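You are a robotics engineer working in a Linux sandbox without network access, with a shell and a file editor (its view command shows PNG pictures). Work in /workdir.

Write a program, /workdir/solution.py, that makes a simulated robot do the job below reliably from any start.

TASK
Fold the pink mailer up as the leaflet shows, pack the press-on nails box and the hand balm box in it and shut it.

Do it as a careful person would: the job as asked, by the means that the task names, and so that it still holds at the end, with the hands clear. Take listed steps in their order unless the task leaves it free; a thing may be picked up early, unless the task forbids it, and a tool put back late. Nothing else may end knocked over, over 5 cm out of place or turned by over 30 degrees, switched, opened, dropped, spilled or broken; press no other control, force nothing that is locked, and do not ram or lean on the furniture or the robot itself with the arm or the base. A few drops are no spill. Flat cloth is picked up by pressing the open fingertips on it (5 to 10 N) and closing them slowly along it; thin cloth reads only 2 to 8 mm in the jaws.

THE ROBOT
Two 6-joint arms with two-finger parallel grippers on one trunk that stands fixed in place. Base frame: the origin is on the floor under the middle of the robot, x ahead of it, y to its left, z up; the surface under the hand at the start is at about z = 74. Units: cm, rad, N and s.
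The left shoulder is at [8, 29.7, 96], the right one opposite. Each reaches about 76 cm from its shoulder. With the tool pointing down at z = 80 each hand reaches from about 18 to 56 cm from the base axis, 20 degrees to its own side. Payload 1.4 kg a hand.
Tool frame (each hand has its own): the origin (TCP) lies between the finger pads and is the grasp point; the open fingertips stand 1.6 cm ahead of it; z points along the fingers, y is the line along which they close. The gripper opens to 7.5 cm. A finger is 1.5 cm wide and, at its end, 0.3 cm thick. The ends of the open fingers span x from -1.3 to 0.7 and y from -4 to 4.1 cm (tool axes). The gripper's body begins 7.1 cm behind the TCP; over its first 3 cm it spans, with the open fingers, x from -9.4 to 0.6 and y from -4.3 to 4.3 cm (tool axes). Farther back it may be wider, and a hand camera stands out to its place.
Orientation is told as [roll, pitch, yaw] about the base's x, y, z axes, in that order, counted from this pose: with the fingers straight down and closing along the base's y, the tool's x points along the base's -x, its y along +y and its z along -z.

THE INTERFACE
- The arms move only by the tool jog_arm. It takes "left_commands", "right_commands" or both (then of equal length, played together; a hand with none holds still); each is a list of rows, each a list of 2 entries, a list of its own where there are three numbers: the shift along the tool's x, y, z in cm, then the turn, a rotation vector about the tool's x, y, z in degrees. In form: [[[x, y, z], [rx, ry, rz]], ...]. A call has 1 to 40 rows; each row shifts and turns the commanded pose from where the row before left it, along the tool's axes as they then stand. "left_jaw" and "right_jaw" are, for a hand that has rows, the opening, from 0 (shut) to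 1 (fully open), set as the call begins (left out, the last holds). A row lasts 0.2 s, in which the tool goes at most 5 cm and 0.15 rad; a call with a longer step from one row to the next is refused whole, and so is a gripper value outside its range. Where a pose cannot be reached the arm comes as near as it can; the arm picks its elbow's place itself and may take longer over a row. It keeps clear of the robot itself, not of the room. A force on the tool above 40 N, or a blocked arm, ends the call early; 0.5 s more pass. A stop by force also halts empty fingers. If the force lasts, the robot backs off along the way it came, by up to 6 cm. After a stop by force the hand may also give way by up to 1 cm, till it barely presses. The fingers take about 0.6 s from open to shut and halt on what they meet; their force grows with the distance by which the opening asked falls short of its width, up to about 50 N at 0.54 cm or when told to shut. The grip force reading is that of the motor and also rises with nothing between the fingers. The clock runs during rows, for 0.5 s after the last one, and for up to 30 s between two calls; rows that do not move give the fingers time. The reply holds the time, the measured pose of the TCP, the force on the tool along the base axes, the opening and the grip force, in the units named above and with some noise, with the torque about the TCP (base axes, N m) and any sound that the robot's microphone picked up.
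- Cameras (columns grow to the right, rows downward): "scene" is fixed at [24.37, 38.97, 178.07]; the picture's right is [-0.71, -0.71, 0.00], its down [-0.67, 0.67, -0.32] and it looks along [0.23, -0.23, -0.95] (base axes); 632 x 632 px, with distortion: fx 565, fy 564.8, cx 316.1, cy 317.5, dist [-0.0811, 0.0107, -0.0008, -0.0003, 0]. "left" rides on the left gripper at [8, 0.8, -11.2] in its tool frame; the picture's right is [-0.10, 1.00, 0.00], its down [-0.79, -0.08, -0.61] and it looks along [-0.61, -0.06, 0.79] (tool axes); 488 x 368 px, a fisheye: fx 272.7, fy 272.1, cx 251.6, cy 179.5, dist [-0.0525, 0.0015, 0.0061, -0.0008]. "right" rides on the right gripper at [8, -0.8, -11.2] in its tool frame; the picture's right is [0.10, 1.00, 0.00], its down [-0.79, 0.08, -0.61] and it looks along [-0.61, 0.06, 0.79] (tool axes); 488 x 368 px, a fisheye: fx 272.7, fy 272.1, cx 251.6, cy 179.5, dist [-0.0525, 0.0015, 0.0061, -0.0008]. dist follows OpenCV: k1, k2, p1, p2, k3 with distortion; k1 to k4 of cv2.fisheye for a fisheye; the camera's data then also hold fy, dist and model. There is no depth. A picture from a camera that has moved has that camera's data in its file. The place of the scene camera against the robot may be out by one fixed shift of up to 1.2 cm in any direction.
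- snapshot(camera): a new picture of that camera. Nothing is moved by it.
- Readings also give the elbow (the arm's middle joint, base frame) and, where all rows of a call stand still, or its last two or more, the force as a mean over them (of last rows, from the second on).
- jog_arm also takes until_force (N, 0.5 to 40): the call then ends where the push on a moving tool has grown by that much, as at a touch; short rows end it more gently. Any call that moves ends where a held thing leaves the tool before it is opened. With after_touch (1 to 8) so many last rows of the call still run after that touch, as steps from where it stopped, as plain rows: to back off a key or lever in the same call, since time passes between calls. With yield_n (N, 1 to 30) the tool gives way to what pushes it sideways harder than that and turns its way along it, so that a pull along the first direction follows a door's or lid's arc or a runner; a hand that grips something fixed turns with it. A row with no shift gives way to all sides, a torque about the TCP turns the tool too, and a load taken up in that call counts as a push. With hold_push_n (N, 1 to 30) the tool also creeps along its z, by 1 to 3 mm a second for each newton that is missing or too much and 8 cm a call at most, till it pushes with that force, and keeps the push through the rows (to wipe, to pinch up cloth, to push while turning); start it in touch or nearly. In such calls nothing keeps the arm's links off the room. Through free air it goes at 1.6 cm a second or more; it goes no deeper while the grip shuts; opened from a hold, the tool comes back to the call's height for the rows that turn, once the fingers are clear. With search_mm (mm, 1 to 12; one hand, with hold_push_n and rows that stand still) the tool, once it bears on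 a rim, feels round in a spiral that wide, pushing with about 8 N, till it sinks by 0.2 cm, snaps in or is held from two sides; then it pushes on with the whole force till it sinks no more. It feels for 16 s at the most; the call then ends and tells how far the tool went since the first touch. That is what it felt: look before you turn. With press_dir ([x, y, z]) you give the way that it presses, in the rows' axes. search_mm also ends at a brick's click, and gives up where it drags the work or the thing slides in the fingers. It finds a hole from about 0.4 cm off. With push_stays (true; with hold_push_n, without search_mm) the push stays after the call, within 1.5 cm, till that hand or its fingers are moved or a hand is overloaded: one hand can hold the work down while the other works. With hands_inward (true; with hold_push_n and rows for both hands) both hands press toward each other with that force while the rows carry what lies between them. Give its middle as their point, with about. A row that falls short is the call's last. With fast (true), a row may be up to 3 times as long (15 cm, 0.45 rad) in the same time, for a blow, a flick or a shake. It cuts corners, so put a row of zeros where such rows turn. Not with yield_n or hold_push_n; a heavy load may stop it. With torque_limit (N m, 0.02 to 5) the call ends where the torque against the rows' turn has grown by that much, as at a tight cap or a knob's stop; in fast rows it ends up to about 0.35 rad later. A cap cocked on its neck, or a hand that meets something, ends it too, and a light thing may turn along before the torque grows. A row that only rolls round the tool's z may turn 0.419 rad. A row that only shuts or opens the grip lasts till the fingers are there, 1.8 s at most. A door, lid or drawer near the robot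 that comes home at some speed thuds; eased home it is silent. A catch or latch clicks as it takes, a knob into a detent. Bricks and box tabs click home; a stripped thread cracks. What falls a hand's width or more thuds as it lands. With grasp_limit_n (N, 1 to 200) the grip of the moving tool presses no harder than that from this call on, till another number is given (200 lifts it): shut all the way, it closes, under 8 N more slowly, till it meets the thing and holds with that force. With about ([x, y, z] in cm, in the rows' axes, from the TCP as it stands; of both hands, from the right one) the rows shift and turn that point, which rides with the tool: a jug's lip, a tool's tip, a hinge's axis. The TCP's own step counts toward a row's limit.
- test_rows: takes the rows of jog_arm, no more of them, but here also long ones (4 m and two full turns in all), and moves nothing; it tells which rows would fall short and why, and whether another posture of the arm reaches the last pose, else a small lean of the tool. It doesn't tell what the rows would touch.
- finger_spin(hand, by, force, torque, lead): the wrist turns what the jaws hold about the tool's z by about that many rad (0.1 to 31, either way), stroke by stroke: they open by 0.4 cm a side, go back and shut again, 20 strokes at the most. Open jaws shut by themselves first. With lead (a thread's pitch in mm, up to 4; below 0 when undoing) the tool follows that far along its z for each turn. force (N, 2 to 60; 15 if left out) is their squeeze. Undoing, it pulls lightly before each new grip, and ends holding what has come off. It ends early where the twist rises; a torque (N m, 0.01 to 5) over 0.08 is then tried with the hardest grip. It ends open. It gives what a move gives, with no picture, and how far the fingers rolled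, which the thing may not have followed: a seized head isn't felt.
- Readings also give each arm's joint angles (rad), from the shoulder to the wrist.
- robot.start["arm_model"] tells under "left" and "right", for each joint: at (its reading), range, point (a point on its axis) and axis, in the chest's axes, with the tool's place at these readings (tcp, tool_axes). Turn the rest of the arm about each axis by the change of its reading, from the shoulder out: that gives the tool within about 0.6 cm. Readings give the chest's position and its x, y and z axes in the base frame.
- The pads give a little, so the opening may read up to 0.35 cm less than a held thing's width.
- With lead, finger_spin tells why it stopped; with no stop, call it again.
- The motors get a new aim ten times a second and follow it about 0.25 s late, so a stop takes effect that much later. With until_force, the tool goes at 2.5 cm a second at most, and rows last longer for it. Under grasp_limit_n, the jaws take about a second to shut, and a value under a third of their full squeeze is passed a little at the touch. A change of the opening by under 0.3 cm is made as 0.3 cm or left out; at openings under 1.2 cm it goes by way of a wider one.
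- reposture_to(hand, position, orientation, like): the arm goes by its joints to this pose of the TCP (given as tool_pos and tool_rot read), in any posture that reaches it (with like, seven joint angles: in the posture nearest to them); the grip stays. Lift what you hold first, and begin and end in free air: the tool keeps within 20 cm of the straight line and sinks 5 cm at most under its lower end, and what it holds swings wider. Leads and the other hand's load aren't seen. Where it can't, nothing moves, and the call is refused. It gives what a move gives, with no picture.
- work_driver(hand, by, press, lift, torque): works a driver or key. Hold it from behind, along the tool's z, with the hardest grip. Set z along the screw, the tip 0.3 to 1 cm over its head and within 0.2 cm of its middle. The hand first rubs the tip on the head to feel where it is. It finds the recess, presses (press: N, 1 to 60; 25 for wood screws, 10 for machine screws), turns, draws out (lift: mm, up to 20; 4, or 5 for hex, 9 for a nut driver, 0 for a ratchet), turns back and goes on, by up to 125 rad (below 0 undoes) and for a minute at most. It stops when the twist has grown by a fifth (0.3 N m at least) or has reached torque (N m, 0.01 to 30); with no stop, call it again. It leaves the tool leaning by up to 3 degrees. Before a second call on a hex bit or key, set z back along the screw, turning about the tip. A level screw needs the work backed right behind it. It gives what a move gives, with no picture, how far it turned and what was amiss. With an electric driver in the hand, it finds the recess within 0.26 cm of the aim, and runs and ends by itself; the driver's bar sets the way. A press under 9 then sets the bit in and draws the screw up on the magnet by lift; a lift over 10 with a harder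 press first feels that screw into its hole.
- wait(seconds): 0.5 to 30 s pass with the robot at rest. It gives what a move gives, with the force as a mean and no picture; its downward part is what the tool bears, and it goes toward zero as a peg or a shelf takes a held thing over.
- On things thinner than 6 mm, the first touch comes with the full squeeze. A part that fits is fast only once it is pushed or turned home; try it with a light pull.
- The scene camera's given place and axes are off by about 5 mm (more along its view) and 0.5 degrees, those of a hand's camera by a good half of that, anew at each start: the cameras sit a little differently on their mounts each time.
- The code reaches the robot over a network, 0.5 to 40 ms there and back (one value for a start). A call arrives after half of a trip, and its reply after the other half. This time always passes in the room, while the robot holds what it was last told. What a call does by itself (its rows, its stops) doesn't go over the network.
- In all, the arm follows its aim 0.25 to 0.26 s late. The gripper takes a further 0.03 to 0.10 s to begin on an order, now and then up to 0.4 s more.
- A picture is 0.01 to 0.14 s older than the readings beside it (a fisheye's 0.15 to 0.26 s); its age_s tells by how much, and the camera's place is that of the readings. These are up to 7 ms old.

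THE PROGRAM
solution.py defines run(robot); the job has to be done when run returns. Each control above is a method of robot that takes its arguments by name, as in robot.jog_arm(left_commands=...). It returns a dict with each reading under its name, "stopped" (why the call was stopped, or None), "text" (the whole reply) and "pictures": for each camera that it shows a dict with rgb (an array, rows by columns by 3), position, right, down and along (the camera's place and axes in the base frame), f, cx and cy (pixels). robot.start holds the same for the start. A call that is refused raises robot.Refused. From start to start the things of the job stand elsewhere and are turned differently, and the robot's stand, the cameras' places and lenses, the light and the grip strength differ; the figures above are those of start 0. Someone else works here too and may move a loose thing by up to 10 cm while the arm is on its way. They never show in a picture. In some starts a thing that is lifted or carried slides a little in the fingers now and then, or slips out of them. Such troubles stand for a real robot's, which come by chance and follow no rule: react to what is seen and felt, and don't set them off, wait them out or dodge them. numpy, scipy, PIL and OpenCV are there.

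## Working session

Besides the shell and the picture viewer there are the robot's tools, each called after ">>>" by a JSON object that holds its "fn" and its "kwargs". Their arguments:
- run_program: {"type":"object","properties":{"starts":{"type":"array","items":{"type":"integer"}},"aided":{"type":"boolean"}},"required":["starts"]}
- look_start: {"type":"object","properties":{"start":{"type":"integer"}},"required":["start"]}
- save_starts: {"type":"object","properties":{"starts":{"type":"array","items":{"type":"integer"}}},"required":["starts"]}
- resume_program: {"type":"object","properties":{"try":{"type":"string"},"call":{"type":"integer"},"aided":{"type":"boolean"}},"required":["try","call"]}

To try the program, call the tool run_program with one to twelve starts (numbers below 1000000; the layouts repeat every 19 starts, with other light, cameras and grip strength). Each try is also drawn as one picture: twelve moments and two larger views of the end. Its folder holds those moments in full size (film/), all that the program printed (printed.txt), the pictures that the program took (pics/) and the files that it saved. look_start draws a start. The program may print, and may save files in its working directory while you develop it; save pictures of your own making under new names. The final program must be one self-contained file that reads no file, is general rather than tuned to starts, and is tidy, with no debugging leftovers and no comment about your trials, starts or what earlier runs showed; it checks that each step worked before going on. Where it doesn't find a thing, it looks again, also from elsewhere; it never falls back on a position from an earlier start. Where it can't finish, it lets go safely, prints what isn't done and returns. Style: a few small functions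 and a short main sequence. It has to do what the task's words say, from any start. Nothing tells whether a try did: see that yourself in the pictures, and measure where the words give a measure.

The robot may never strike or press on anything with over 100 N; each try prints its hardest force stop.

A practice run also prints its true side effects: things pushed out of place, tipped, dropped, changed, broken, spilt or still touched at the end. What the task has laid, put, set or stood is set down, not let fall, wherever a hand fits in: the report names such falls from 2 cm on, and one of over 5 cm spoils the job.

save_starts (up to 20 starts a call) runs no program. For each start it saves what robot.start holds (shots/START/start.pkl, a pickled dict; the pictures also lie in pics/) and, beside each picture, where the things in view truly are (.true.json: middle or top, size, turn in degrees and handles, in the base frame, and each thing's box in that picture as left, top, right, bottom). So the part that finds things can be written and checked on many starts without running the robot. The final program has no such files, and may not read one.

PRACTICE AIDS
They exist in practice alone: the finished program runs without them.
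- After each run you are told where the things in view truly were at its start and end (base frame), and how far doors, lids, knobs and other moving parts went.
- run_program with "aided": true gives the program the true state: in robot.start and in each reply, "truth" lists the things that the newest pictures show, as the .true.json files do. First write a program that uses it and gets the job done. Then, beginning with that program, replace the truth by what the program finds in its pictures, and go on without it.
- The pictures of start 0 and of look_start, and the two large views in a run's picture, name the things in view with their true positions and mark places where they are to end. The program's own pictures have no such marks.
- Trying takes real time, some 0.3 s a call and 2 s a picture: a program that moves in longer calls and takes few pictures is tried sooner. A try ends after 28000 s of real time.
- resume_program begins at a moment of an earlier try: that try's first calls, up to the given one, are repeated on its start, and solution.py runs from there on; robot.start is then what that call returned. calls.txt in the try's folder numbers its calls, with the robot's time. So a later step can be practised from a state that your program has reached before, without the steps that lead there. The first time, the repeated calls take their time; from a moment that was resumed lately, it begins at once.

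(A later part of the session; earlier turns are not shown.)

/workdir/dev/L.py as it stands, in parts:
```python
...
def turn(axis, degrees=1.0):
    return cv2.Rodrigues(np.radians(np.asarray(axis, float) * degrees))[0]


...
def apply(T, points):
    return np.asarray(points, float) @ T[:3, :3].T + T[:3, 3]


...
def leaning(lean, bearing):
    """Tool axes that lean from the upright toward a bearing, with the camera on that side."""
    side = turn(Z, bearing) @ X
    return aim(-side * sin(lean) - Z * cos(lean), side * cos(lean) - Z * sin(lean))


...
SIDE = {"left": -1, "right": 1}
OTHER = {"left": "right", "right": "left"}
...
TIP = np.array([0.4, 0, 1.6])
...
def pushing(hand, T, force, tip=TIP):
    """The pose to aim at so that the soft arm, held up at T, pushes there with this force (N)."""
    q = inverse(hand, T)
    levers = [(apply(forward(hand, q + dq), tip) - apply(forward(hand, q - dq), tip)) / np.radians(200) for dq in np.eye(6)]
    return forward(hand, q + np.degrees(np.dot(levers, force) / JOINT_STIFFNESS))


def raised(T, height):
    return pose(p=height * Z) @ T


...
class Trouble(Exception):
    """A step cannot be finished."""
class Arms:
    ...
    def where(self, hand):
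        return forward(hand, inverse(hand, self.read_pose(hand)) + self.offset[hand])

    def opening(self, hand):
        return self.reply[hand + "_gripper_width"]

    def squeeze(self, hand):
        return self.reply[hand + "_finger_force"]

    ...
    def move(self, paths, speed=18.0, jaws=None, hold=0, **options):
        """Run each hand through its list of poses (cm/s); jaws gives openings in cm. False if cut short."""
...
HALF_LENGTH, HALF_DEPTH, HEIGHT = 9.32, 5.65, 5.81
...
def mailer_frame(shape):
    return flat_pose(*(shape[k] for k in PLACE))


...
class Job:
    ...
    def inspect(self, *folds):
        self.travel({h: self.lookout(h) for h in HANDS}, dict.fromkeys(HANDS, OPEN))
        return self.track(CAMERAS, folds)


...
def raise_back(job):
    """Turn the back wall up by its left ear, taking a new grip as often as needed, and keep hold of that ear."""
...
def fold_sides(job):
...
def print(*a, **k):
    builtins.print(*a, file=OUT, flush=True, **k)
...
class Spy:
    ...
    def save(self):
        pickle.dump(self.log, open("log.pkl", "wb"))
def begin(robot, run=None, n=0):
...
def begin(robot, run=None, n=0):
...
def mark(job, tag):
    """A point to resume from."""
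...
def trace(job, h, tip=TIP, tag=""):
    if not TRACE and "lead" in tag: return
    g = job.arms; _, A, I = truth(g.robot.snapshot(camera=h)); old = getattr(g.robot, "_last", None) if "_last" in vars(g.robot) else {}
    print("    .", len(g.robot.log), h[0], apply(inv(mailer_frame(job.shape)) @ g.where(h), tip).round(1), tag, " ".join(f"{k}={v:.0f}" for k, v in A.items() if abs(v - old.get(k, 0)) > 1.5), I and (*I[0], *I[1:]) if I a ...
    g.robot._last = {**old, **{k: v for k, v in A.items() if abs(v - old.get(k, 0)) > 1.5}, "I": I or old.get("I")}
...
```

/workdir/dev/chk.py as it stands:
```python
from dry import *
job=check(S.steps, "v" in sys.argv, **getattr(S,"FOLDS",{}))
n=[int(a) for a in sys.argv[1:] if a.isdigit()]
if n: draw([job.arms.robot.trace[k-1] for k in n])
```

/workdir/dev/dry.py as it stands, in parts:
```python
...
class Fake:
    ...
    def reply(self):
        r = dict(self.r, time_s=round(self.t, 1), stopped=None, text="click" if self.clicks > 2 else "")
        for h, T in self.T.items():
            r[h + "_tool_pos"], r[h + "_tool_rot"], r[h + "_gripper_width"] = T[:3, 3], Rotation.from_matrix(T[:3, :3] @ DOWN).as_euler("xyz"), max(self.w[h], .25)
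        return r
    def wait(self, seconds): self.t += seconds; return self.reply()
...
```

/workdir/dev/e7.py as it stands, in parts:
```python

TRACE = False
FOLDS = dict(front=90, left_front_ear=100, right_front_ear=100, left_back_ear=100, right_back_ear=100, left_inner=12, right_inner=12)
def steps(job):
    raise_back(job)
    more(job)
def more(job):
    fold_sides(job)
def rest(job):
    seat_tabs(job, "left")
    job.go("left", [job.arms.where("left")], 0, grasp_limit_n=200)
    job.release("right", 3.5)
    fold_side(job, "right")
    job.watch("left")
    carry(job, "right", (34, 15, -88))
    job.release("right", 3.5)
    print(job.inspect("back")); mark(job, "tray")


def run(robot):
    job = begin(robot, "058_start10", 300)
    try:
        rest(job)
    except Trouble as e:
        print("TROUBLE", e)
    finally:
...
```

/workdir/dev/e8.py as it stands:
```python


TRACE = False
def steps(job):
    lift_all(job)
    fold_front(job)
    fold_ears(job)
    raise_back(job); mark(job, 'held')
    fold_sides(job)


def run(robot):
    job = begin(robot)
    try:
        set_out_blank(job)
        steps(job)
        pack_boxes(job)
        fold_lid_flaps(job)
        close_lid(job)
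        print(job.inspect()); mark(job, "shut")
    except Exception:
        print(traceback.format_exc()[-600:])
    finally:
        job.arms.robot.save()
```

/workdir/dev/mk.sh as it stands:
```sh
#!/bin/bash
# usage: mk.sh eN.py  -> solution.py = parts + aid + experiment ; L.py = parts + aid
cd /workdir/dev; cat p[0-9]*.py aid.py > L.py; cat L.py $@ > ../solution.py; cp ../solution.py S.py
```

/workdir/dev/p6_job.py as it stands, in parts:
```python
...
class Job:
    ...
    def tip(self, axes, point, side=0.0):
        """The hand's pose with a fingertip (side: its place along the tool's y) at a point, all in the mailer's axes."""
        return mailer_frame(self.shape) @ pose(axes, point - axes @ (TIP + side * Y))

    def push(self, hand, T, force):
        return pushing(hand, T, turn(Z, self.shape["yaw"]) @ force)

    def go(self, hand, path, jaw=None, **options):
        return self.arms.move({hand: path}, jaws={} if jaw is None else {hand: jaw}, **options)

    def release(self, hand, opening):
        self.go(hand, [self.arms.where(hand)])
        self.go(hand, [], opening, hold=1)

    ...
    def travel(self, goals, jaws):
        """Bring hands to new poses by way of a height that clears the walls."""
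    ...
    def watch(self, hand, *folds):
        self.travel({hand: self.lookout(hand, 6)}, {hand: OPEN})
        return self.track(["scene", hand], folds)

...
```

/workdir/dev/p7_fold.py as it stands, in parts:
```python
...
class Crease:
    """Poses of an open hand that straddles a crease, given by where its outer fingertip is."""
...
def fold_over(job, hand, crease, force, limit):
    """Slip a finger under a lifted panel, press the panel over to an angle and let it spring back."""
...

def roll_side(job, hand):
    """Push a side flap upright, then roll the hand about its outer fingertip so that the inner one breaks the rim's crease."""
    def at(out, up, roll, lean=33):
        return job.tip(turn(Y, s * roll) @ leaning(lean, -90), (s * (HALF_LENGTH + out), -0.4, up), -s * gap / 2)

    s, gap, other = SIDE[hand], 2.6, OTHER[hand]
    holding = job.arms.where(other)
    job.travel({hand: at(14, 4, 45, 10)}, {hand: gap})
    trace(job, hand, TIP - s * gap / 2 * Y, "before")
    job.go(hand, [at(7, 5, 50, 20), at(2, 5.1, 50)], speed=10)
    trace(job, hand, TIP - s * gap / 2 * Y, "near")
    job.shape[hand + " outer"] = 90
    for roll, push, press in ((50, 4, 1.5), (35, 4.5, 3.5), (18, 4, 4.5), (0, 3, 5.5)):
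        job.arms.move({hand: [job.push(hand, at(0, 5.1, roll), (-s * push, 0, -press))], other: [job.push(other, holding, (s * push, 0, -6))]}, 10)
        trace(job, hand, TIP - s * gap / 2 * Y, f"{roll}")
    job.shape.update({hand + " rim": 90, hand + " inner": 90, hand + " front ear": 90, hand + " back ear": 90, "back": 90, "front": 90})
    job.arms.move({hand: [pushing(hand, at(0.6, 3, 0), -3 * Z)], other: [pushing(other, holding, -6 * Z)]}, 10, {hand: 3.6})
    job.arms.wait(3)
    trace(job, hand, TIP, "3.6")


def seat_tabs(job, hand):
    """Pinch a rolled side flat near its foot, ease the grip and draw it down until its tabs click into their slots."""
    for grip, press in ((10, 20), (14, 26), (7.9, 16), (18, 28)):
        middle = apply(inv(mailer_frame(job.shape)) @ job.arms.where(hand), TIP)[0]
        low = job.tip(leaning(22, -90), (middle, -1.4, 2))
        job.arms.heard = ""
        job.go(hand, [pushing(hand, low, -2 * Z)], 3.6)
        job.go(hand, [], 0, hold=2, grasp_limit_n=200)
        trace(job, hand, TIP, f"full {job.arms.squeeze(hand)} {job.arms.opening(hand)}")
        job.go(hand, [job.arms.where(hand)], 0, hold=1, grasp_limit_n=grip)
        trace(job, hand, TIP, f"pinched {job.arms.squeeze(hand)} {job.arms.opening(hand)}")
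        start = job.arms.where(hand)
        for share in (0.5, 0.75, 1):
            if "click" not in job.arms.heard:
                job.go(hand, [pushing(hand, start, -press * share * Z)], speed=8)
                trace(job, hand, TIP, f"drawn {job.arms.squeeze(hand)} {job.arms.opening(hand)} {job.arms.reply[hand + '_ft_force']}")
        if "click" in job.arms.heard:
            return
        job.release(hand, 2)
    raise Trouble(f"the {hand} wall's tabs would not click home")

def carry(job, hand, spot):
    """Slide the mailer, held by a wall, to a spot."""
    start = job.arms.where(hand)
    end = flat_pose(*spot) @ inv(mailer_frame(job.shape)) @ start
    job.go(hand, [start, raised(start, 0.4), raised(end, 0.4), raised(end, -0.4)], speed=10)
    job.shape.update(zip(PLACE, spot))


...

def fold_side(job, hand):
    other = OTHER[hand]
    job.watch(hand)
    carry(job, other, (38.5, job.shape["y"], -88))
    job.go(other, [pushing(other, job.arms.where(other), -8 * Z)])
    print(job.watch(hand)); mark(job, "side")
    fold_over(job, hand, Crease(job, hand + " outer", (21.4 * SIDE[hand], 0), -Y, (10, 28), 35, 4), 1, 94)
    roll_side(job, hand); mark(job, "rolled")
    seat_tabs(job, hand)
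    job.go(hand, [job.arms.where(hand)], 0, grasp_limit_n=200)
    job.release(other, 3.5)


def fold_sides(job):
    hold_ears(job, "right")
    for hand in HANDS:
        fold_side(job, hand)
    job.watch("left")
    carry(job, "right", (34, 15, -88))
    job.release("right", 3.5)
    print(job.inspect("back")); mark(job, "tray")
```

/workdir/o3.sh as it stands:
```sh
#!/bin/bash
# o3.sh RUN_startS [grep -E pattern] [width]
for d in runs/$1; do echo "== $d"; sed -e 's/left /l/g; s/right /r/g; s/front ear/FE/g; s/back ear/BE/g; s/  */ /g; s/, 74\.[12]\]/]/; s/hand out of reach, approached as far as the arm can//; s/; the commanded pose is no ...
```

View /workdir/v/a.png

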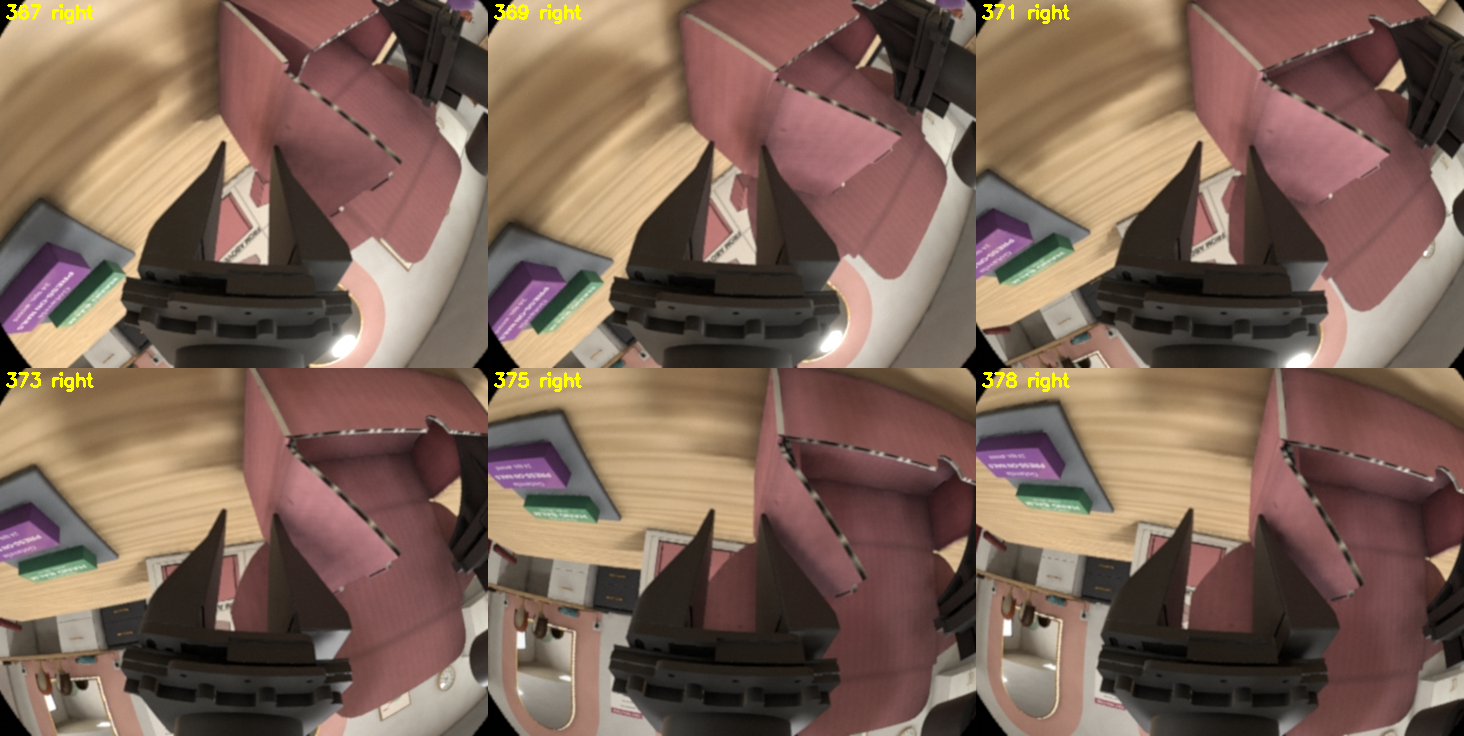

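```bash
cd /workdir && for r in 042 043 044 057 058; do ./o3.sh "${r}_*" '\] (near|50|35|18|0|3\.6)( |$)' 150; done
```

```text
== runs/042_start0
 . 257 r [8.6 0.4 6. ] 50 LB=92 Rt=12 Ri=26 Ro=91 LF=100 RB=100 RF=100 B=89 Li=18 (34.7, 18.0, 74.2, -81.0, 0)
 . 259 r [ 8. -0.3 6. ] 50 LB=95 Rt=14 Ri=29 (34.3, 18.3, 74.2, -83.0, 0)
 . 261 r [ 7.8 -0.2 5.9] 35 Rt=34 Ri=32 
 . 263 r [ 7.7 -0.2 5.6] 18 Rt=60 
 . 265 r [ 7.8 -0. 5.1] 0 Rt=92 
== runs/043_start0
== runs/044_start0
 . 308 l [-10. -0.2 5. ] 50 Lt=13 Li=26 Lo=91 LF=104 LB=105 (37.8, 14.7, 74.2, -90.0, 0)
 . 310 l [-9.8 -0.2 5.3] 35 Lt=33 Li=29 LF=109 LB=110 (37.8, 14.6, 74.1, -91.0, 0)
 . 312 l [-8.6 -0.2 5.5] 18 Lt=57 Li=38 
 . 314 l [-8.6 -0.2 5.2] 0 Lt=76 Li=42 
 . 317 l [-8. -0.5 2.8] 3.6 LF=90 Li=50 Lo=89 Lt=98 LB=90 (37.8, 14.7, 74.1, -90.0, 0)
== runs/057_start1
 . 266 r [ 9.6 -0.9 4.6] 50 LB=105 Rt=7 Ro=91 RB=105 Ri=13 Rw=-2 LF=98 RF=100 Lt=2 B=92 (37.6, 10.3, 74.2, -104.0, 0)
 . 268 r [10.4 -0.3 4.6] 35 Rt=4 Ro=85 RB=100 Rw=-6 (38.1, 10.5, 74.2, -101.0, 0)
 . 270 r [ 9.8 -0.3 5.2] 18 Ro=91 RB=108 Rw=-4 (38.3, 10.8, 74.1, -101.0, 0)
 . 272 r [10.8 1. 5.5] 0 LB=102 Rt=5 Ri=16 Ro=87 RB=101 Rw=-2 (39.0, 10.7, 74.2, -97.0, 0)
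 . 275 r [10.1 0.3 3.1] 3.6 Ro=91 Rt=9 Ri=18 Rw=-4 (39.3, 10.9, 74.1, -95.0, 0)
== runs/057_start10
 . 271 r [ 9.6 -0.9 4.6] 50 LB=101 Rt=7 RB=100 Ro=91 Ri=16 LF=100 Rw=-3 RF=100 B=91 (34.0, 22.6, 74.2, -97.0, 0)
 . 273 r [ 9.9 -0.6 4.7] 35 Rt=5 Rw=-5 Li=12 (34.4, 23.0, 74.2, -94.0, 0)
 . 275 r [10.1 -0.9 5.3] 18 RB=103 Rw=-3 RF=103 (34.3, 23.0, 74.1, -94.0, 0)
 . 277 r [10.5 -0.5 5. ] 0 Rt=7 (34.5, 23.1, 74.1, -93.0, 0)
 . 280 r [10.5 -0.5 3.3] 3.6 LB=100 Rt=9 RB=106 RF=106 
== runs/057_start12
 . 270 r [ 9.3 -0.8 4.7] 50 LB=103 Rt=8 RB=102 Ro=91 Ri=11 Rw=-3 LF=100 RF=101 B=88 (35.0, 15.0, 74.2, -96.0, 0)
 . 272 r [10.2 -0.4 4.6] 35 Rt=5 Ro=84 (35.5, 15.2, 74.2, -94.0, 0)
 . 274 r [ 9.6 -0.2 4.9] 18 Ro=89 (35.5, 15.8, 74.2, -94.0, 0)
 . 276 r [ 9.9 -0.8 4.7] 0 Rt=7 (35.5, 15.6, 74.1, -93.0, 0)
 . 279 r [ 9.9 -0.8 3. ] 3.6 RB=103 Rt=10 Ri=14 RF=103 
== runs/057_start17
 . 272 r [ 9.6 -0.9 4.7] 50 LB=102 Rt=9 RB=101 Ri=13 Ro=91 Rw=-3 RF=100 LF=-32 Li=10 (33.4, 11.7, 74.2, -93.0, 0)
 . 274 r [ 9.9 -0.3 5. ] 35 RB=105 Rw=-6 RF=104 lid=-3 (33.8, 12.0, 74.1, -91.0, 0)
 . 276 r [10. -0.2 5.8] 18 Rt=13 Rw=-2 RB=112 RF=112 (33.8, 12.2, 74.1, -91.0, 0)
 . 278 r [10.6 1.6 6.4] 0 LB=99 Rt=5 Ri=15 RB=101 Ro=88 RF=100 B=91 (34.5, 12.7, 74.1, -86.0, 0)
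 . 281 r [10.1 0.4 3. ] 3.6 Ro=91 Rt=10 Ri=17 (34.6, 12.9, 74.1, -85.0, 0)
== runs/057_start4
 . 306 r [ 9.4 -0.6 5.2] 50 LB=101 Rt=11 RB=106 Ri=20 Ro=91 LF=100 RF=100 B=88 (33.8, 11.7, 74.2, -97.0, 1)
 . 308 r [ 9.4 -0.3 5.6] 35 Rt=23 Ri=26 RB=115 Rw=-4 (34.0, 11.8, 74.1, -96.0, 0)
 . 310 r [8.8 0. 5.7] 18 Rt=61 RB=101 Ri=28 Rw=1 (34.2, 11.8, 74.2, -95.0, 0)
 . 312 r [9.8 1.5 6.2] 0 LB=96 Rt=81 Ro=73 RF=87 Li=9 (35.1, 12.3, 74.1, -88.0, 0)
 . 315 r [8.8 2.1 6.1] 3.6 Rt=84 Ri=24 (35.3, 12.6, 74.1, -86.0, 0)
== runs/057_start7
 . 288 r [ 9.3 -0.9 5. ] 50 LB=89 Rt=24 Ri=33 Ro=91 RF=102 LF=100 RB=102 B=88 (36.4, 9.4, 74.1, -80.0, 0)
 . 290 r [ 8.8 -0.7 5.4] 35 Rt=39 Ri=37 
 . 292 r [ 8.8 -0.7 5.2] 18 Rt=63 
 . 294 r [ 8.8 -0.7 4.9] 0 Rt=85 Ri=41 RF=100 RB=100 
 . 297 r [ 7.9 -0.5 2.9] 3.6 Ri=46 Rt=98 Ro=89 RF=91 RB=90 F=90 
 . 350 l [-9.8 -0.6 5. ] 50 Lt=20 Li=25 Lo=91 LF=102 LB=103 (37.0, 10.8, 74.1, -90.0, 0)
 . 352 l [-8.9 -0.4 5.5] 35 Lt=45 Li=28 LF=106 LB=106 (37.0, 10.8, 74.1, -91.0, 0)
 . 354 l [-8.8 -0.4 5.4] 18 Lt=66 
 . 356 l [-8.7 -0.4 5.3] 0 Lt=80 Li=37 
 . 359 l [-7.9 -0.2 3.1] 3.6 Lt=98 Li=47 Lo=89 LF=91 LB=90 
== runs/058_start10
 . 289 l [-11.7 -0.1 5.2] near Lt=2 Lo=84 LF=100 LB=90 
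 . 291 l [-9.9 -0.1 5.1] 50 Lt=14 RF=92 RB=92 Li=21 Lo=91 LF=102 LB=102 (37.0, 21.3, 74.2, -87.0, 0)
 . 293 l [-9.9 -0.1 5.4] 35 Lt=28 Li=24 LF=107 LB=107 (37.0, 21.1, 74.2, -87.0, 0)
 . 295 l [-9.2 -0. 5.7] 18 Lt=64 (37.0, 21.1, 74.1, -87.0, 0)
 . 297 l [-8.3 -0.2 5.3] 0 Lt=87 Li=26 
 . 300 l [-7.9 -0.5 3. ] 3.6 Lt=98 LF=91 Lo=89 Li=52 LB=91 
```

```bash
cd /workdir/dev && python3 - <<'E'
import re
s=open('p7_fold.py').read()
a=s.index('def roll_side'); b=s.index('def carry')
s=s[:a]+'''def roll_side(job, hand):
    """Push a side flap upright, roll the hand about its outer fingertip so that the inner one breaks the rim's crease,
    and pinch the doubled wall flat near its foot. True if it is between the fingers."""
    def at(out, up, roll, lean=33):
        return job.tip(turn(Y, s * roll) @ leaning(lean, -90), (s * (HALF_LENGTH + out), -0.4, up), -s * gap / 2)

    s, gap, other = SIDE[hand], 3.3, OTHER[hand]
    holding = job.arms.where(other)
    job.travel({hand: at(14, 4, 45, 10)}, {hand: gap})
    job.go(hand, [at(7, 5.3, 50, 20), at(2, 5.4, 50)], speed=10)
    trace(job, hand, TIP - s * gap / 2 * Y, "near")
    job.shape[hand + " outer"] = 90
    for roll, push, press in ((50, 3.5, 1), (35, 4, 3), (18, 3.5, 4.5), (0, 2.5, 5.5)):
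        job.arms.move({hand: [job.push(hand, at(0, 5 + roll / 150, roll), (-s * push, 0, -press))], other: [job.push(other, holding, (s * push, 0, -6))]}, 10)
        trace(job, hand, TIP - s * gap / 2 * Y, f"{roll}")
    if job.place_of(hand)[2] < 6.2:
        job.arms.move({hand: [pushing(hand, at(0.4, 2.8, 0), -3 * Z)], other: [pushing(other, holding, -6 * Z)]}, 10)
        job.arms.wait(3)
        trace(job, hand, TIP, "3.6")
        for _ in range(4):
            job.go(hand, [pushing(hand, job.tip(leaning(24, -90), (s * (HALF_LENGTH - 1), -1.2, 1.4)), -2 * Z)], gap)
            job.go(hand, [], 0, hold=2, grasp_limit_n=200)
            trace(job, hand, TIP, f"full {job.arms.squeeze(hand)} {job.arms.opening(hand)}")
            if job.arms.opening(hand) < 1.15:
                break
        if 0.65 < job.arms.opening(hand) < 1.15:
            return True
    job.release(hand, gap)
    job.go(hand, [raised(job.arms.where(hand), 7 - job.place_of(hand)[2]), at(7, 6, 50, 20), at(14, 4, 45, 10)])
    job.shape[hand + " outer"] = 38
    return False


def seat_tabs(job, hand):
    """Ease the pinch on a doubled wall and draw it down until its tabs click into their slots."""
    job.arms.heard = ""
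    start = job.arms.where(hand)
    for grip in (7.9, 6, 7.9, 10, 4.5):
        job.go(hand, [job.arms.where(hand)], 0, hold=1, grasp_limit_n=grip)
        for press in (9, 13, 17, 21):
            job.go(hand, [pushing(hand, start, -press * Z)], speed=8)
            trace(job, hand, TIP, f"drawn {job.arms.squeeze(hand)} {job.arms.opening(hand)} {job.arms.reply[hand + '_ft_force']}")
            if "click" in job.arms.heard:
                job.shape.update({f"{hand} {panel}": 90 for panel in ("rim", "inner", "front ear", "back ear")}, front=90, back=90)
                return job.go(hand, [job.arms.where(hand)], 0, grasp_limit_n=200)
        job.release(hand, 2)
        job.go(hand, [start])
        job.go(hand, [], 0, hold=2, grasp_limit_n=200)
    raise Trouble(f"the {hand} wall's tabs would not click home")


'''+s[b:]
a=s.index('def fold_side('); b=s.index('def fold_sides')
s=s[:a]+'''def fold_side(job, hand):
    other = OTHER[hand]
    for attempt in range(4):
        job.watch(hand)
        carry(job, other, (38.5, job.shape["y"], -88))
        job.go(other, [pushing(other, job.arms.where(other), -8 * Z)])
        print(job.watch(hand)); mark(job, "side")
        if not attempt:
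            fold_over(job, hand, Crease(job, hand + " outer", (21.4 * SIDE[hand], 0), -Y, (10, 28), 35, 4), 1, 94)
        if roll_side(job, hand):
            mark(job, "rolled")
            seat_tabs(job, hand)
            return job.release(other, 3.5)
    raise Trouble(f"the {hand} wall would not roll over")


'''+s[b:]
open('p7_fold.py','w').write(s)
s=open('p6_job.py').read()
s=s.replace('''    def push(self, hand, T, force):''','''    def place_of(self, hand, side=0.0):
        """Where a fingertip is, in the mailer's axes."""
        return apply(inv(mailer_frame(self.shape)) @ self.arms.where(hand), TIP + side * Y)

    def push(self, hand, T, force):''')
open('p6_job.py','w').write(s)
E
cat dry.py
```

```text
"""Kinematic dry run: job = dry(spot, folds); call steps; prints per move: joint room, hand-hand gap, table/plate clearance, card hits."""
import robot_dev, sys
import S
from S import *
from scipy.spatial import cKDTree
def hand_points(hand, w):
    P, tag = [], []
    for b in np.arange(0, 8.8, 0.5):
        x0 = np.interp(b, [0, 5, 6.5], [-.55, -5.3, -9.4]); th = np.interp(b, [0, 7.3], [.3, 2.85])
        for x in np.linspace(x0, .6, int((.6 - x0) / .5) + 2):
            for s in (-1, 1):
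                for t in np.linspace(0, th, int(th / .6) + 2):
                    P.append((x, s * (w / 2 + t), 1.6 - b)); tag.append("tip" if b < 1.1 else "fing")
    for x in np.arange(-9.4, .7, 1):
        for y in np.linspace(-4.3, 4.3, 9):
            for z in (-7.1, -8.1, -9.1, -10.1): P.append((x, y, z)); tag.append("body")
    for a in range(0, 360, 20):
        for z in np.arange(-10, -20.1, -1): P.append((-4.4 + 3.1 * cos(a), 3.1 * sin(a), z)); tag.append("motor")
        for e in range(-75, 76, 25): P.append((8 + 1.9 * cos(a) * cos(e), -.8 * SIDE[hand] + 1.9 * sin(a) * cos(e), -11.6 + 1.9 * sin(e))); tag.append("cam")
    for t in np.linspace(0, 1, 16): P.append((-1.5 + 9.5 * t, 0, -13 + 1.4 * t)); tag.append("cam")
    return np.array(P), np.array(tag)
def card_hits(P, tag, shape, margin=0.0):
    out = {}
    for n, F in panel_frames(shape).items():
        if n is None: continue
        Q = apply(inv(F), P); o = np.array(PANELS[n][2], np.float32)
        near = np.nonzero((abs(Q[:, 2]) < 0.27) & (Q[:, 0] > o[:, 0].min() - margin) & (Q[:, 0] < o[:, 0].max() + margin) & (Q[:, 1] > o[:, 1].min() - margin) & (Q[:, 1] < o[:, 1].max() + margin) & ((tag != "tip") | (P[:, 2] > TABLE + 1)))[0]
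        if abs(F[2, 2]) > .99 and F[2, 3] < TABLE + .5: continue
        for i in near:
            d = cv2.pointPolygonTest(o, (float(Q[i, 0]), float(Q[i, 1])), True)
            if d > -margin: out[n + ":" + tag[i]] = max(out.get(n + ":" + tag[i], -9), d)
    return out
class Fake:
    Refused = ValueError
    def __init__(self):
        self.start = pickle.load(open("/workdir/shots/8/start.pkl", "rb")); self.r = dict(self.start); self.t = 0; self.clicks = 0; self.log = []; self.verbose = True; self.was = None; self.worst = {}
        self.T = {h: pose(Rotation.from_euler("xyz", self.r[h + "_tool_rot"]).as_matrix() @ DOWN, self.r[h + "_tool_pos"]) for h in HANDS}; self.w = dict.fromkeys(HANDS, 7.5); self.trace = []
    def reply(self):
        r = dict(self.r, time_s=round(self.t, 1), stopped=None, text="click" if self.clicks > 2 else "")
        for h, T in self.T.items():
            r[h + "_tool_pos"], r[h + "_tool_rot"], r[h + "_gripper_width"] = T[:3, 3], Rotation.from_matrix(T[:3, :3] @ DOWN).as_euler("xyz"), max(self.w[h], .25)
        return r
    def wait(self, seconds): self.t += seconds; return self.reply()
    def reposture_to(self, hand, position, orientation):
        self.T[hand] = pose(Rotation.from_euler("xyz", orientation).as_matrix() @ DOWN, position); self.t += 1.5; return self.reply()
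    def jog_arm(self, **kw):
        n = max(len(kw.get(h + "_commands", [])) for h in HANDS); self.t += .2 * n + .5
        self.clicks = (self.clicks + 1) if kw.get('grasp_limit_n') is None and self.clicks >= 0 else 0 if kw.get('grasp_limit_n') in (10, 12, 14) else -1
        if 'left_jaw' in kw and kw['left_jaw'] > 0 or 'right_jaw' in kw and kw['right_jaw'] > 0: self.clicks = -1
        wide = {h: hand_points(h, self.w[h])[0] for h in HANDS}
        for h in HANDS:
            if h + "_jaw" in kw:
                assert h + "_commands" in kw and 0 <= kw[h + "_jaw"] <= 1
                self.w[h] = 5.4 if kw.get("grasp_limit_n") == 7.9 else 7.5 * kw[h + "_jaw"]
        H = {h: hand_points(h, self.w[h]) for h in HANDS}; m = {}; hits = {}
        def low(k, v): m[k] = min(m.get(k, 99), v)
        for k in range(n):
            P = {}
            for h in HANDS:
                if h + "_commands" in kw:
                    p, r = kw[h + "_commands"][k]; assert norm(p) <= 5 and norm(r) <= 8.59
                    self.T[h] = self.T[h] @ pose(turn(r), p)
                P[h] = apply(self.T[h], H[h][0]); tag = H[h][1]
                if h + "_commands" in kw:
                    low("table", P[h][(tag != "tip") & (tag != "fing"), 2].min() - TABLE)
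                    Q = np.vstack([P[h], apply(self.T[h], wide[h])]); low("plate", np.maximum(Q[:, 0] - 15, Q[:, 2] - 84.5).min())
                for key, d in card_hits(P[h], tag, self.job.shape, .4).items() if h + '_commands' in kw or self.job.shape != self.was else ():
                    key = h[0].upper() + ">" + key; hits[key] = max(hits.get(key, (-9, 0)), (round(d, 1), k))
            low("hands", cKDTree(P["left"][::2]).query(P["right"][::2])[0].min())
            self.trace.append((dict(self.T), dict(self.w), dict(self.job.shape)))
        m.update(self.room); self.room.clear(); self.was = dict(self.job.shape)
        f = sys._getframe(1); names = []
        while f:
            if f.f_code.co_name not in ("move", "go", "<module>"): names.append(f"{f.f_code.co_name}:{f.f_lineno - f.f_code.co_firstlineno}")
            f = f.f_back
        lim = dict(table=1, plate=1.8, hands=2.2, lJ6=11, rJ6=11, lJ4=8, rJ4=8); names = [x for x in names[::-1] if not x.startswith(("run:", "check:", "<"))]
        where = ">".join(names[-3:] if names and names[-1].startswith("travel") else names[-2:]).replace(">travel:5", "T"); self.seen[where] = self.seen.get(where, 0) + (where != getattr(self, "last", 0)); self.last = where
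        rec = REPORT.setdefault((where, self.seen[where]), {"#": len(self.trace)})
        for k, v in m.items():
            if v < lim.get(k, 4) and (k == "table") == self.nominal: rec[k] = min(rec.get(k, (99,)), (round(v, 1), self.name))
        for k, v in hits.items():
            if self.nominal and v[0] > -0.25 and (self.verbose or not k.endswith("tip")) and not (k.endswith("fing") and k[:-4] + "tip" in hits and not self.verbose): rec[k] = max(rec.get(k, (-9,)), (v[0], self.name + str(v[1])))
        return self.reply()
def dry(spot, verbose=True, **folds):
    R = Fake(); job = R.job = Job(R); R.verbose = verbose; R.room = {}
    job.shape.update(zip(PLACE, spot)); job.shape.update({k.replace("_", " "): v for k, v in folds.items()})
    old = job.arms.command
    def command(h, T):
        q = inverse(h, T); room = np.minimum(q - JOINT_LOW, JOINT_HIGH - q); k = f"{h[0]}J{room.argmin() + 1}"
        R.room[k] = min(R.room.get(k, 99), room.min() - 10 * norm((forward(h, q) - T)[:3, 3])); return old(h, T)
    job.arms.command = command
    job.arms.where = lambda h: UNPUSH.get(job.arms.goal[h].round(3).tobytes(), job.arms.goal[h])
    def see_box(job, box, camera):
        inside = norm((job.arms.goal["right"] - mailer_frame(job.shape))[:2, 3]) < 4
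        box.frame = mailer_frame(job.shape) if inside else flat_pose(*getattr(S, "BOXES", dict(purple=(57, -14.2, 16), green=(54.5, -5.2, 16)))[box.colour], 74.8); return True
    S.see_box = see_box; S.holding = lambda *a: True
    job.track = lambda *a, **k: 1.0
    S.trace = S.mark = S.show = S.probe = lambda *a, **k: 0
    S.state = lambda *a, **k: (None, {})
    for h, s in SIDE.items(): job.arms.reposture(h, job.lookout(h))
    R.seen, R.nominal, R.name = {}, False, ""
    return job
def draw(items, eyes=((-60, 0, 20), (0, -60, 12), (0.1, 0, 60)), path="/workdir/v/a.png", scale=8, size=(400, 300), centre=(0, 3, 6)):
    """items: list of (T dict, w dict, shape); orthographic views from base-frame directions."""
    rows = []
    for T, w, shape in items:
        ims = []
        for e in eyes:
            f = unit(e); r = unit(np.cross(Z, f)); u = np.cross(f, r); c = apply(mailer_frame(shape), centre)
            px = lambda P: np.round(np.c_[(P - c) @ r * scale + size[0] / 2, size[1] / 2 - (P - c) @ u * scale]).astype(np.int32)
            im = np.full((size[1], size[0], 3), 255, np.uint8)
            for h in T:
                for x, y in px(apply(T[h], hand_points(h, w[h])[0])): cv2.circle(im, (int(x), int(y)), 1, (220, 160, 100) if h == "left" else (120, 200, 120), -1)
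            for n, F in panel_frames(shape).items():
                if n: cv2.polylines(im, [px(apply(F, EDGES[n]))], True, (120, 0, 220), 1, cv2.LINE_AA)
            ims.append(im)
        rows.append(np.hstack(ims))
    cv2.imwrite(path, np.vstack(rows))

REPORT = {}; UNPUSH = {}; LAG = S.JOINT_LAG
ALL = dict(a=(37.5, 9, -89), b=(35, 23, -92), c=(38, 16, -83), d=(35.5, 11, -82), e=(33.5, 15, -90), f=(35, 16.5, -86), g=(32, 13.5, -94))
def check(program, verbose=False, spots=getattr(S, "SPOTS", "abcd"), **folds):
    real, loud = S.pushing, S.print; S.print = lambda *a, **k: None
    for name in spots:
        for nominal in (False, True):
            S.JOINT_LAG = LAG * (not nominal)
            S.pushing = (lambda h, T, *a: T) if nominal else lambda h, T, *a: (P := real(h, T, *a), UNPUSH.update({P.round(3).tobytes(): T}))[0]
            job = dry(ALL[name], verbose, **folds); job.arms.robot.nominal, job.arms.robot.name = nominal, name; job.arms.robot.save = lambda: 0
            program(job)
    S.pushing, S.print = real, loud
    for (where, k), rec in REPORT.items():
        if len(rec) > 1: print(f"#{rec.pop('#')} {where}({k})", " ".join(f"{key}={v[0]}{v[1]}" for key, v in rec.items()))
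    print("time", round(job.arms.robot.t)); REPORT.clear()
    return job
```

```bash
cd /workdir/dev && python3 - <<'E'
s=open('dry.py').read()
s=s.replace('''        self.clicks = (self.clicks + 1) if kw.get('grasp_limit_n') is None and self.clicks >= 0 else 0 if kw.get('grasp_limit_n') in (10, 12, 14) else -1
        if 'left_jaw' in kw and kw['left_jaw'] > 0 or 'right_jaw' in kw and kw['right_jaw'] > 0: self.clicks = -1
''','''        callers = [fr.name for fr in traceback.extract_stack()]
        self.clicks = self.clicks + 1 if "seat_tabs" in callers else -1
''')
s=s.replace('''self.w[h] = 5.4 if kw.get("grasp_limit_n") == 7.9 else 7.5 * kw[h + "_jaw"]''','''self.w[h] = max([7.5 * kw[h + "_jaw"]] + [w for f, w in dict(nip_edge=5.4, bring_box=5.2, roll_side=.85, seat_tabs=.85, swing_flap=.55).items() if f in callers])''')
s=s.replace("a=(37.5, 9, -89), b=(35, 23, -92), c=(38, 16, -83), d=(35.5, 11, -82)","a=(37.5, 9, -89), b=(35, 23, -91), c=(38, 16, -84), d=(36, 11, -84)")
open('dry.py','w').write(s)
open('e7.py','w').write('''

TRACE = False
FOLDS = dict(front=90, left_front_ear=100, right_front_ear=100, left_back_ear=100, right_back_ear=100, left_inner=12, right_inner=12)
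def steps(job):
    raise_back(job)
    fold_sides(job)
def rest(job):
    fold_side(job, "right")
    job.watch("left")
    carry(job, "right", (34, 15, -88))
    job.release("right", 3.5)
    print(job.inspect("back")); mark(job, "tray")


def run(robot):
    job = begin(robot, "059_start10", 352)
    try:
        rest(job)
    except Trouble as e:
        print("TROUBLE", e)
    finally:
        job.arms.robot.save()
''')
E
./mk.sh e7.py && python3 chk.py
```

```text
#54 raise_back:18>swing_held:4(1) L>lid:body=0.1d10 L>tuck:body=-0.0d10
#137 fold_side:4>carry:4(1) R>lid:fing=2.7b4 R>right wing:fing=2.4d2 R>back:fing=0.8b4 R>lid:body=3.4b4 R>right wing:body=2.3b4
#188 fold_side:9>roll_side:13(1) L>left inner:fing=2.8d0
#199 fold_side:9>roll_side:16(1) L>left inner:fing=0.6d0 L>left inner:body=0.4d1
#201 fold_side:9>roll_side:20(1) L>left inner:body=2.0b1
#204 fold_side:9>roll_side:21(1) L>left rim:fing=0.3d2 L>left inner:fing=2.8d2 L>left inner:body=2.0b2 L>left back ear:fing=-0.0d2
#206 fold_side:11>seat_tabs:5(1) L>left rim:fing=0.3d1 L>left inner:fing=2.8d1 L>left inner:body=2.0b1 L>left back ear:fing=-0.0d1
#209 fold_side:11>seat_tabs:7(1) L>left rim:fing=0.3d0 L>left inner:fing=2.8d0 L>left inner:body=2.0b0 L>left back ear:fing=-0.0d0
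#213 fold_side:11>seat_tabs:11(1) L>left rim:fing=0.2d0
#233 fold_side:4>carry:4(2) L>left rim:fing=0.2d3
#234 fold_sides:3>fold_side:5(2) L>left rim:fing=0.2d0
#269 fold_side:8>fold_over:9(2) L>left rim:fing=0.2d6
#283 fold_side:9>roll_side:13(2) L>left rim:fing=0.2d2 R>right inner:fing=2.8d0
#294 fold_side:9>roll_side:16(2) L>left rim:fing=0.2d1 R>right inner:fing=0.8d0 R>right inner:body=0.4d1
#296 fold_side:9>roll_side:20(2) R>right inner:body=1.5d1
#299 fold_side:9>roll_side:21(2) R>right rim:fing=0.3d2 R>right inner:fing=2.8d2 R>right inner:body=1.5d2 R>right back ear:fing=-0.2b2
#301 fold_side:11>seat_tabs:5(2) R>right rim:fing=0.3d1 R>right inner:fing=2.8d1 R>right inner:body=1.5d1 R>right back ear:fing=-0.2b1
#304 fold_side:11>seat_tabs:7(2) R>right rim:fing=0.3d0 R>right inner:fing=2.8d0 R>right inner:body=1.5d0 R>right back ear:fing=-0.2b0
#311 fold_side:11>seat_tabs:11(2) L>left rim:fing=0.2d0 R>right rim:fing=0.2d0
#312 fold_side:12>release:1(2) L>left rim:fing=0.2d0
#334 fold_sides:5>carry:4(1) R>right rim:fing=0.3d2
#335 fold_sides:6>release:1(1) R>right rim:fing=0.2d0
time 136
```

```bash
cd /workdir/dev && ./mk.sh e8.py && python3 chk.py | grep -E "plate|J[0-9]|hands|table|time"
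```

```text
#261 fold_front:4>inspect:1>travel:6(1) hands=1.6a
#284 fold_ears:3>swing_flap:10>travel:7(1) lJ6=5.6b
#286 fold_ears:3>swing_flap:10>travel:8(1) lJ6=5.6b
#288 fold_ears:3>swing_flap:11(1) lJ6=10.8b
#290 swing_flap:12>sweep:5(1) lJ6=4.7b
#306 fold_ears:3>swing_flap:18(1) lJ6=10.1b
#481 fold_ears:8>fold_over:9(2) hands=1.9b
time 318
```

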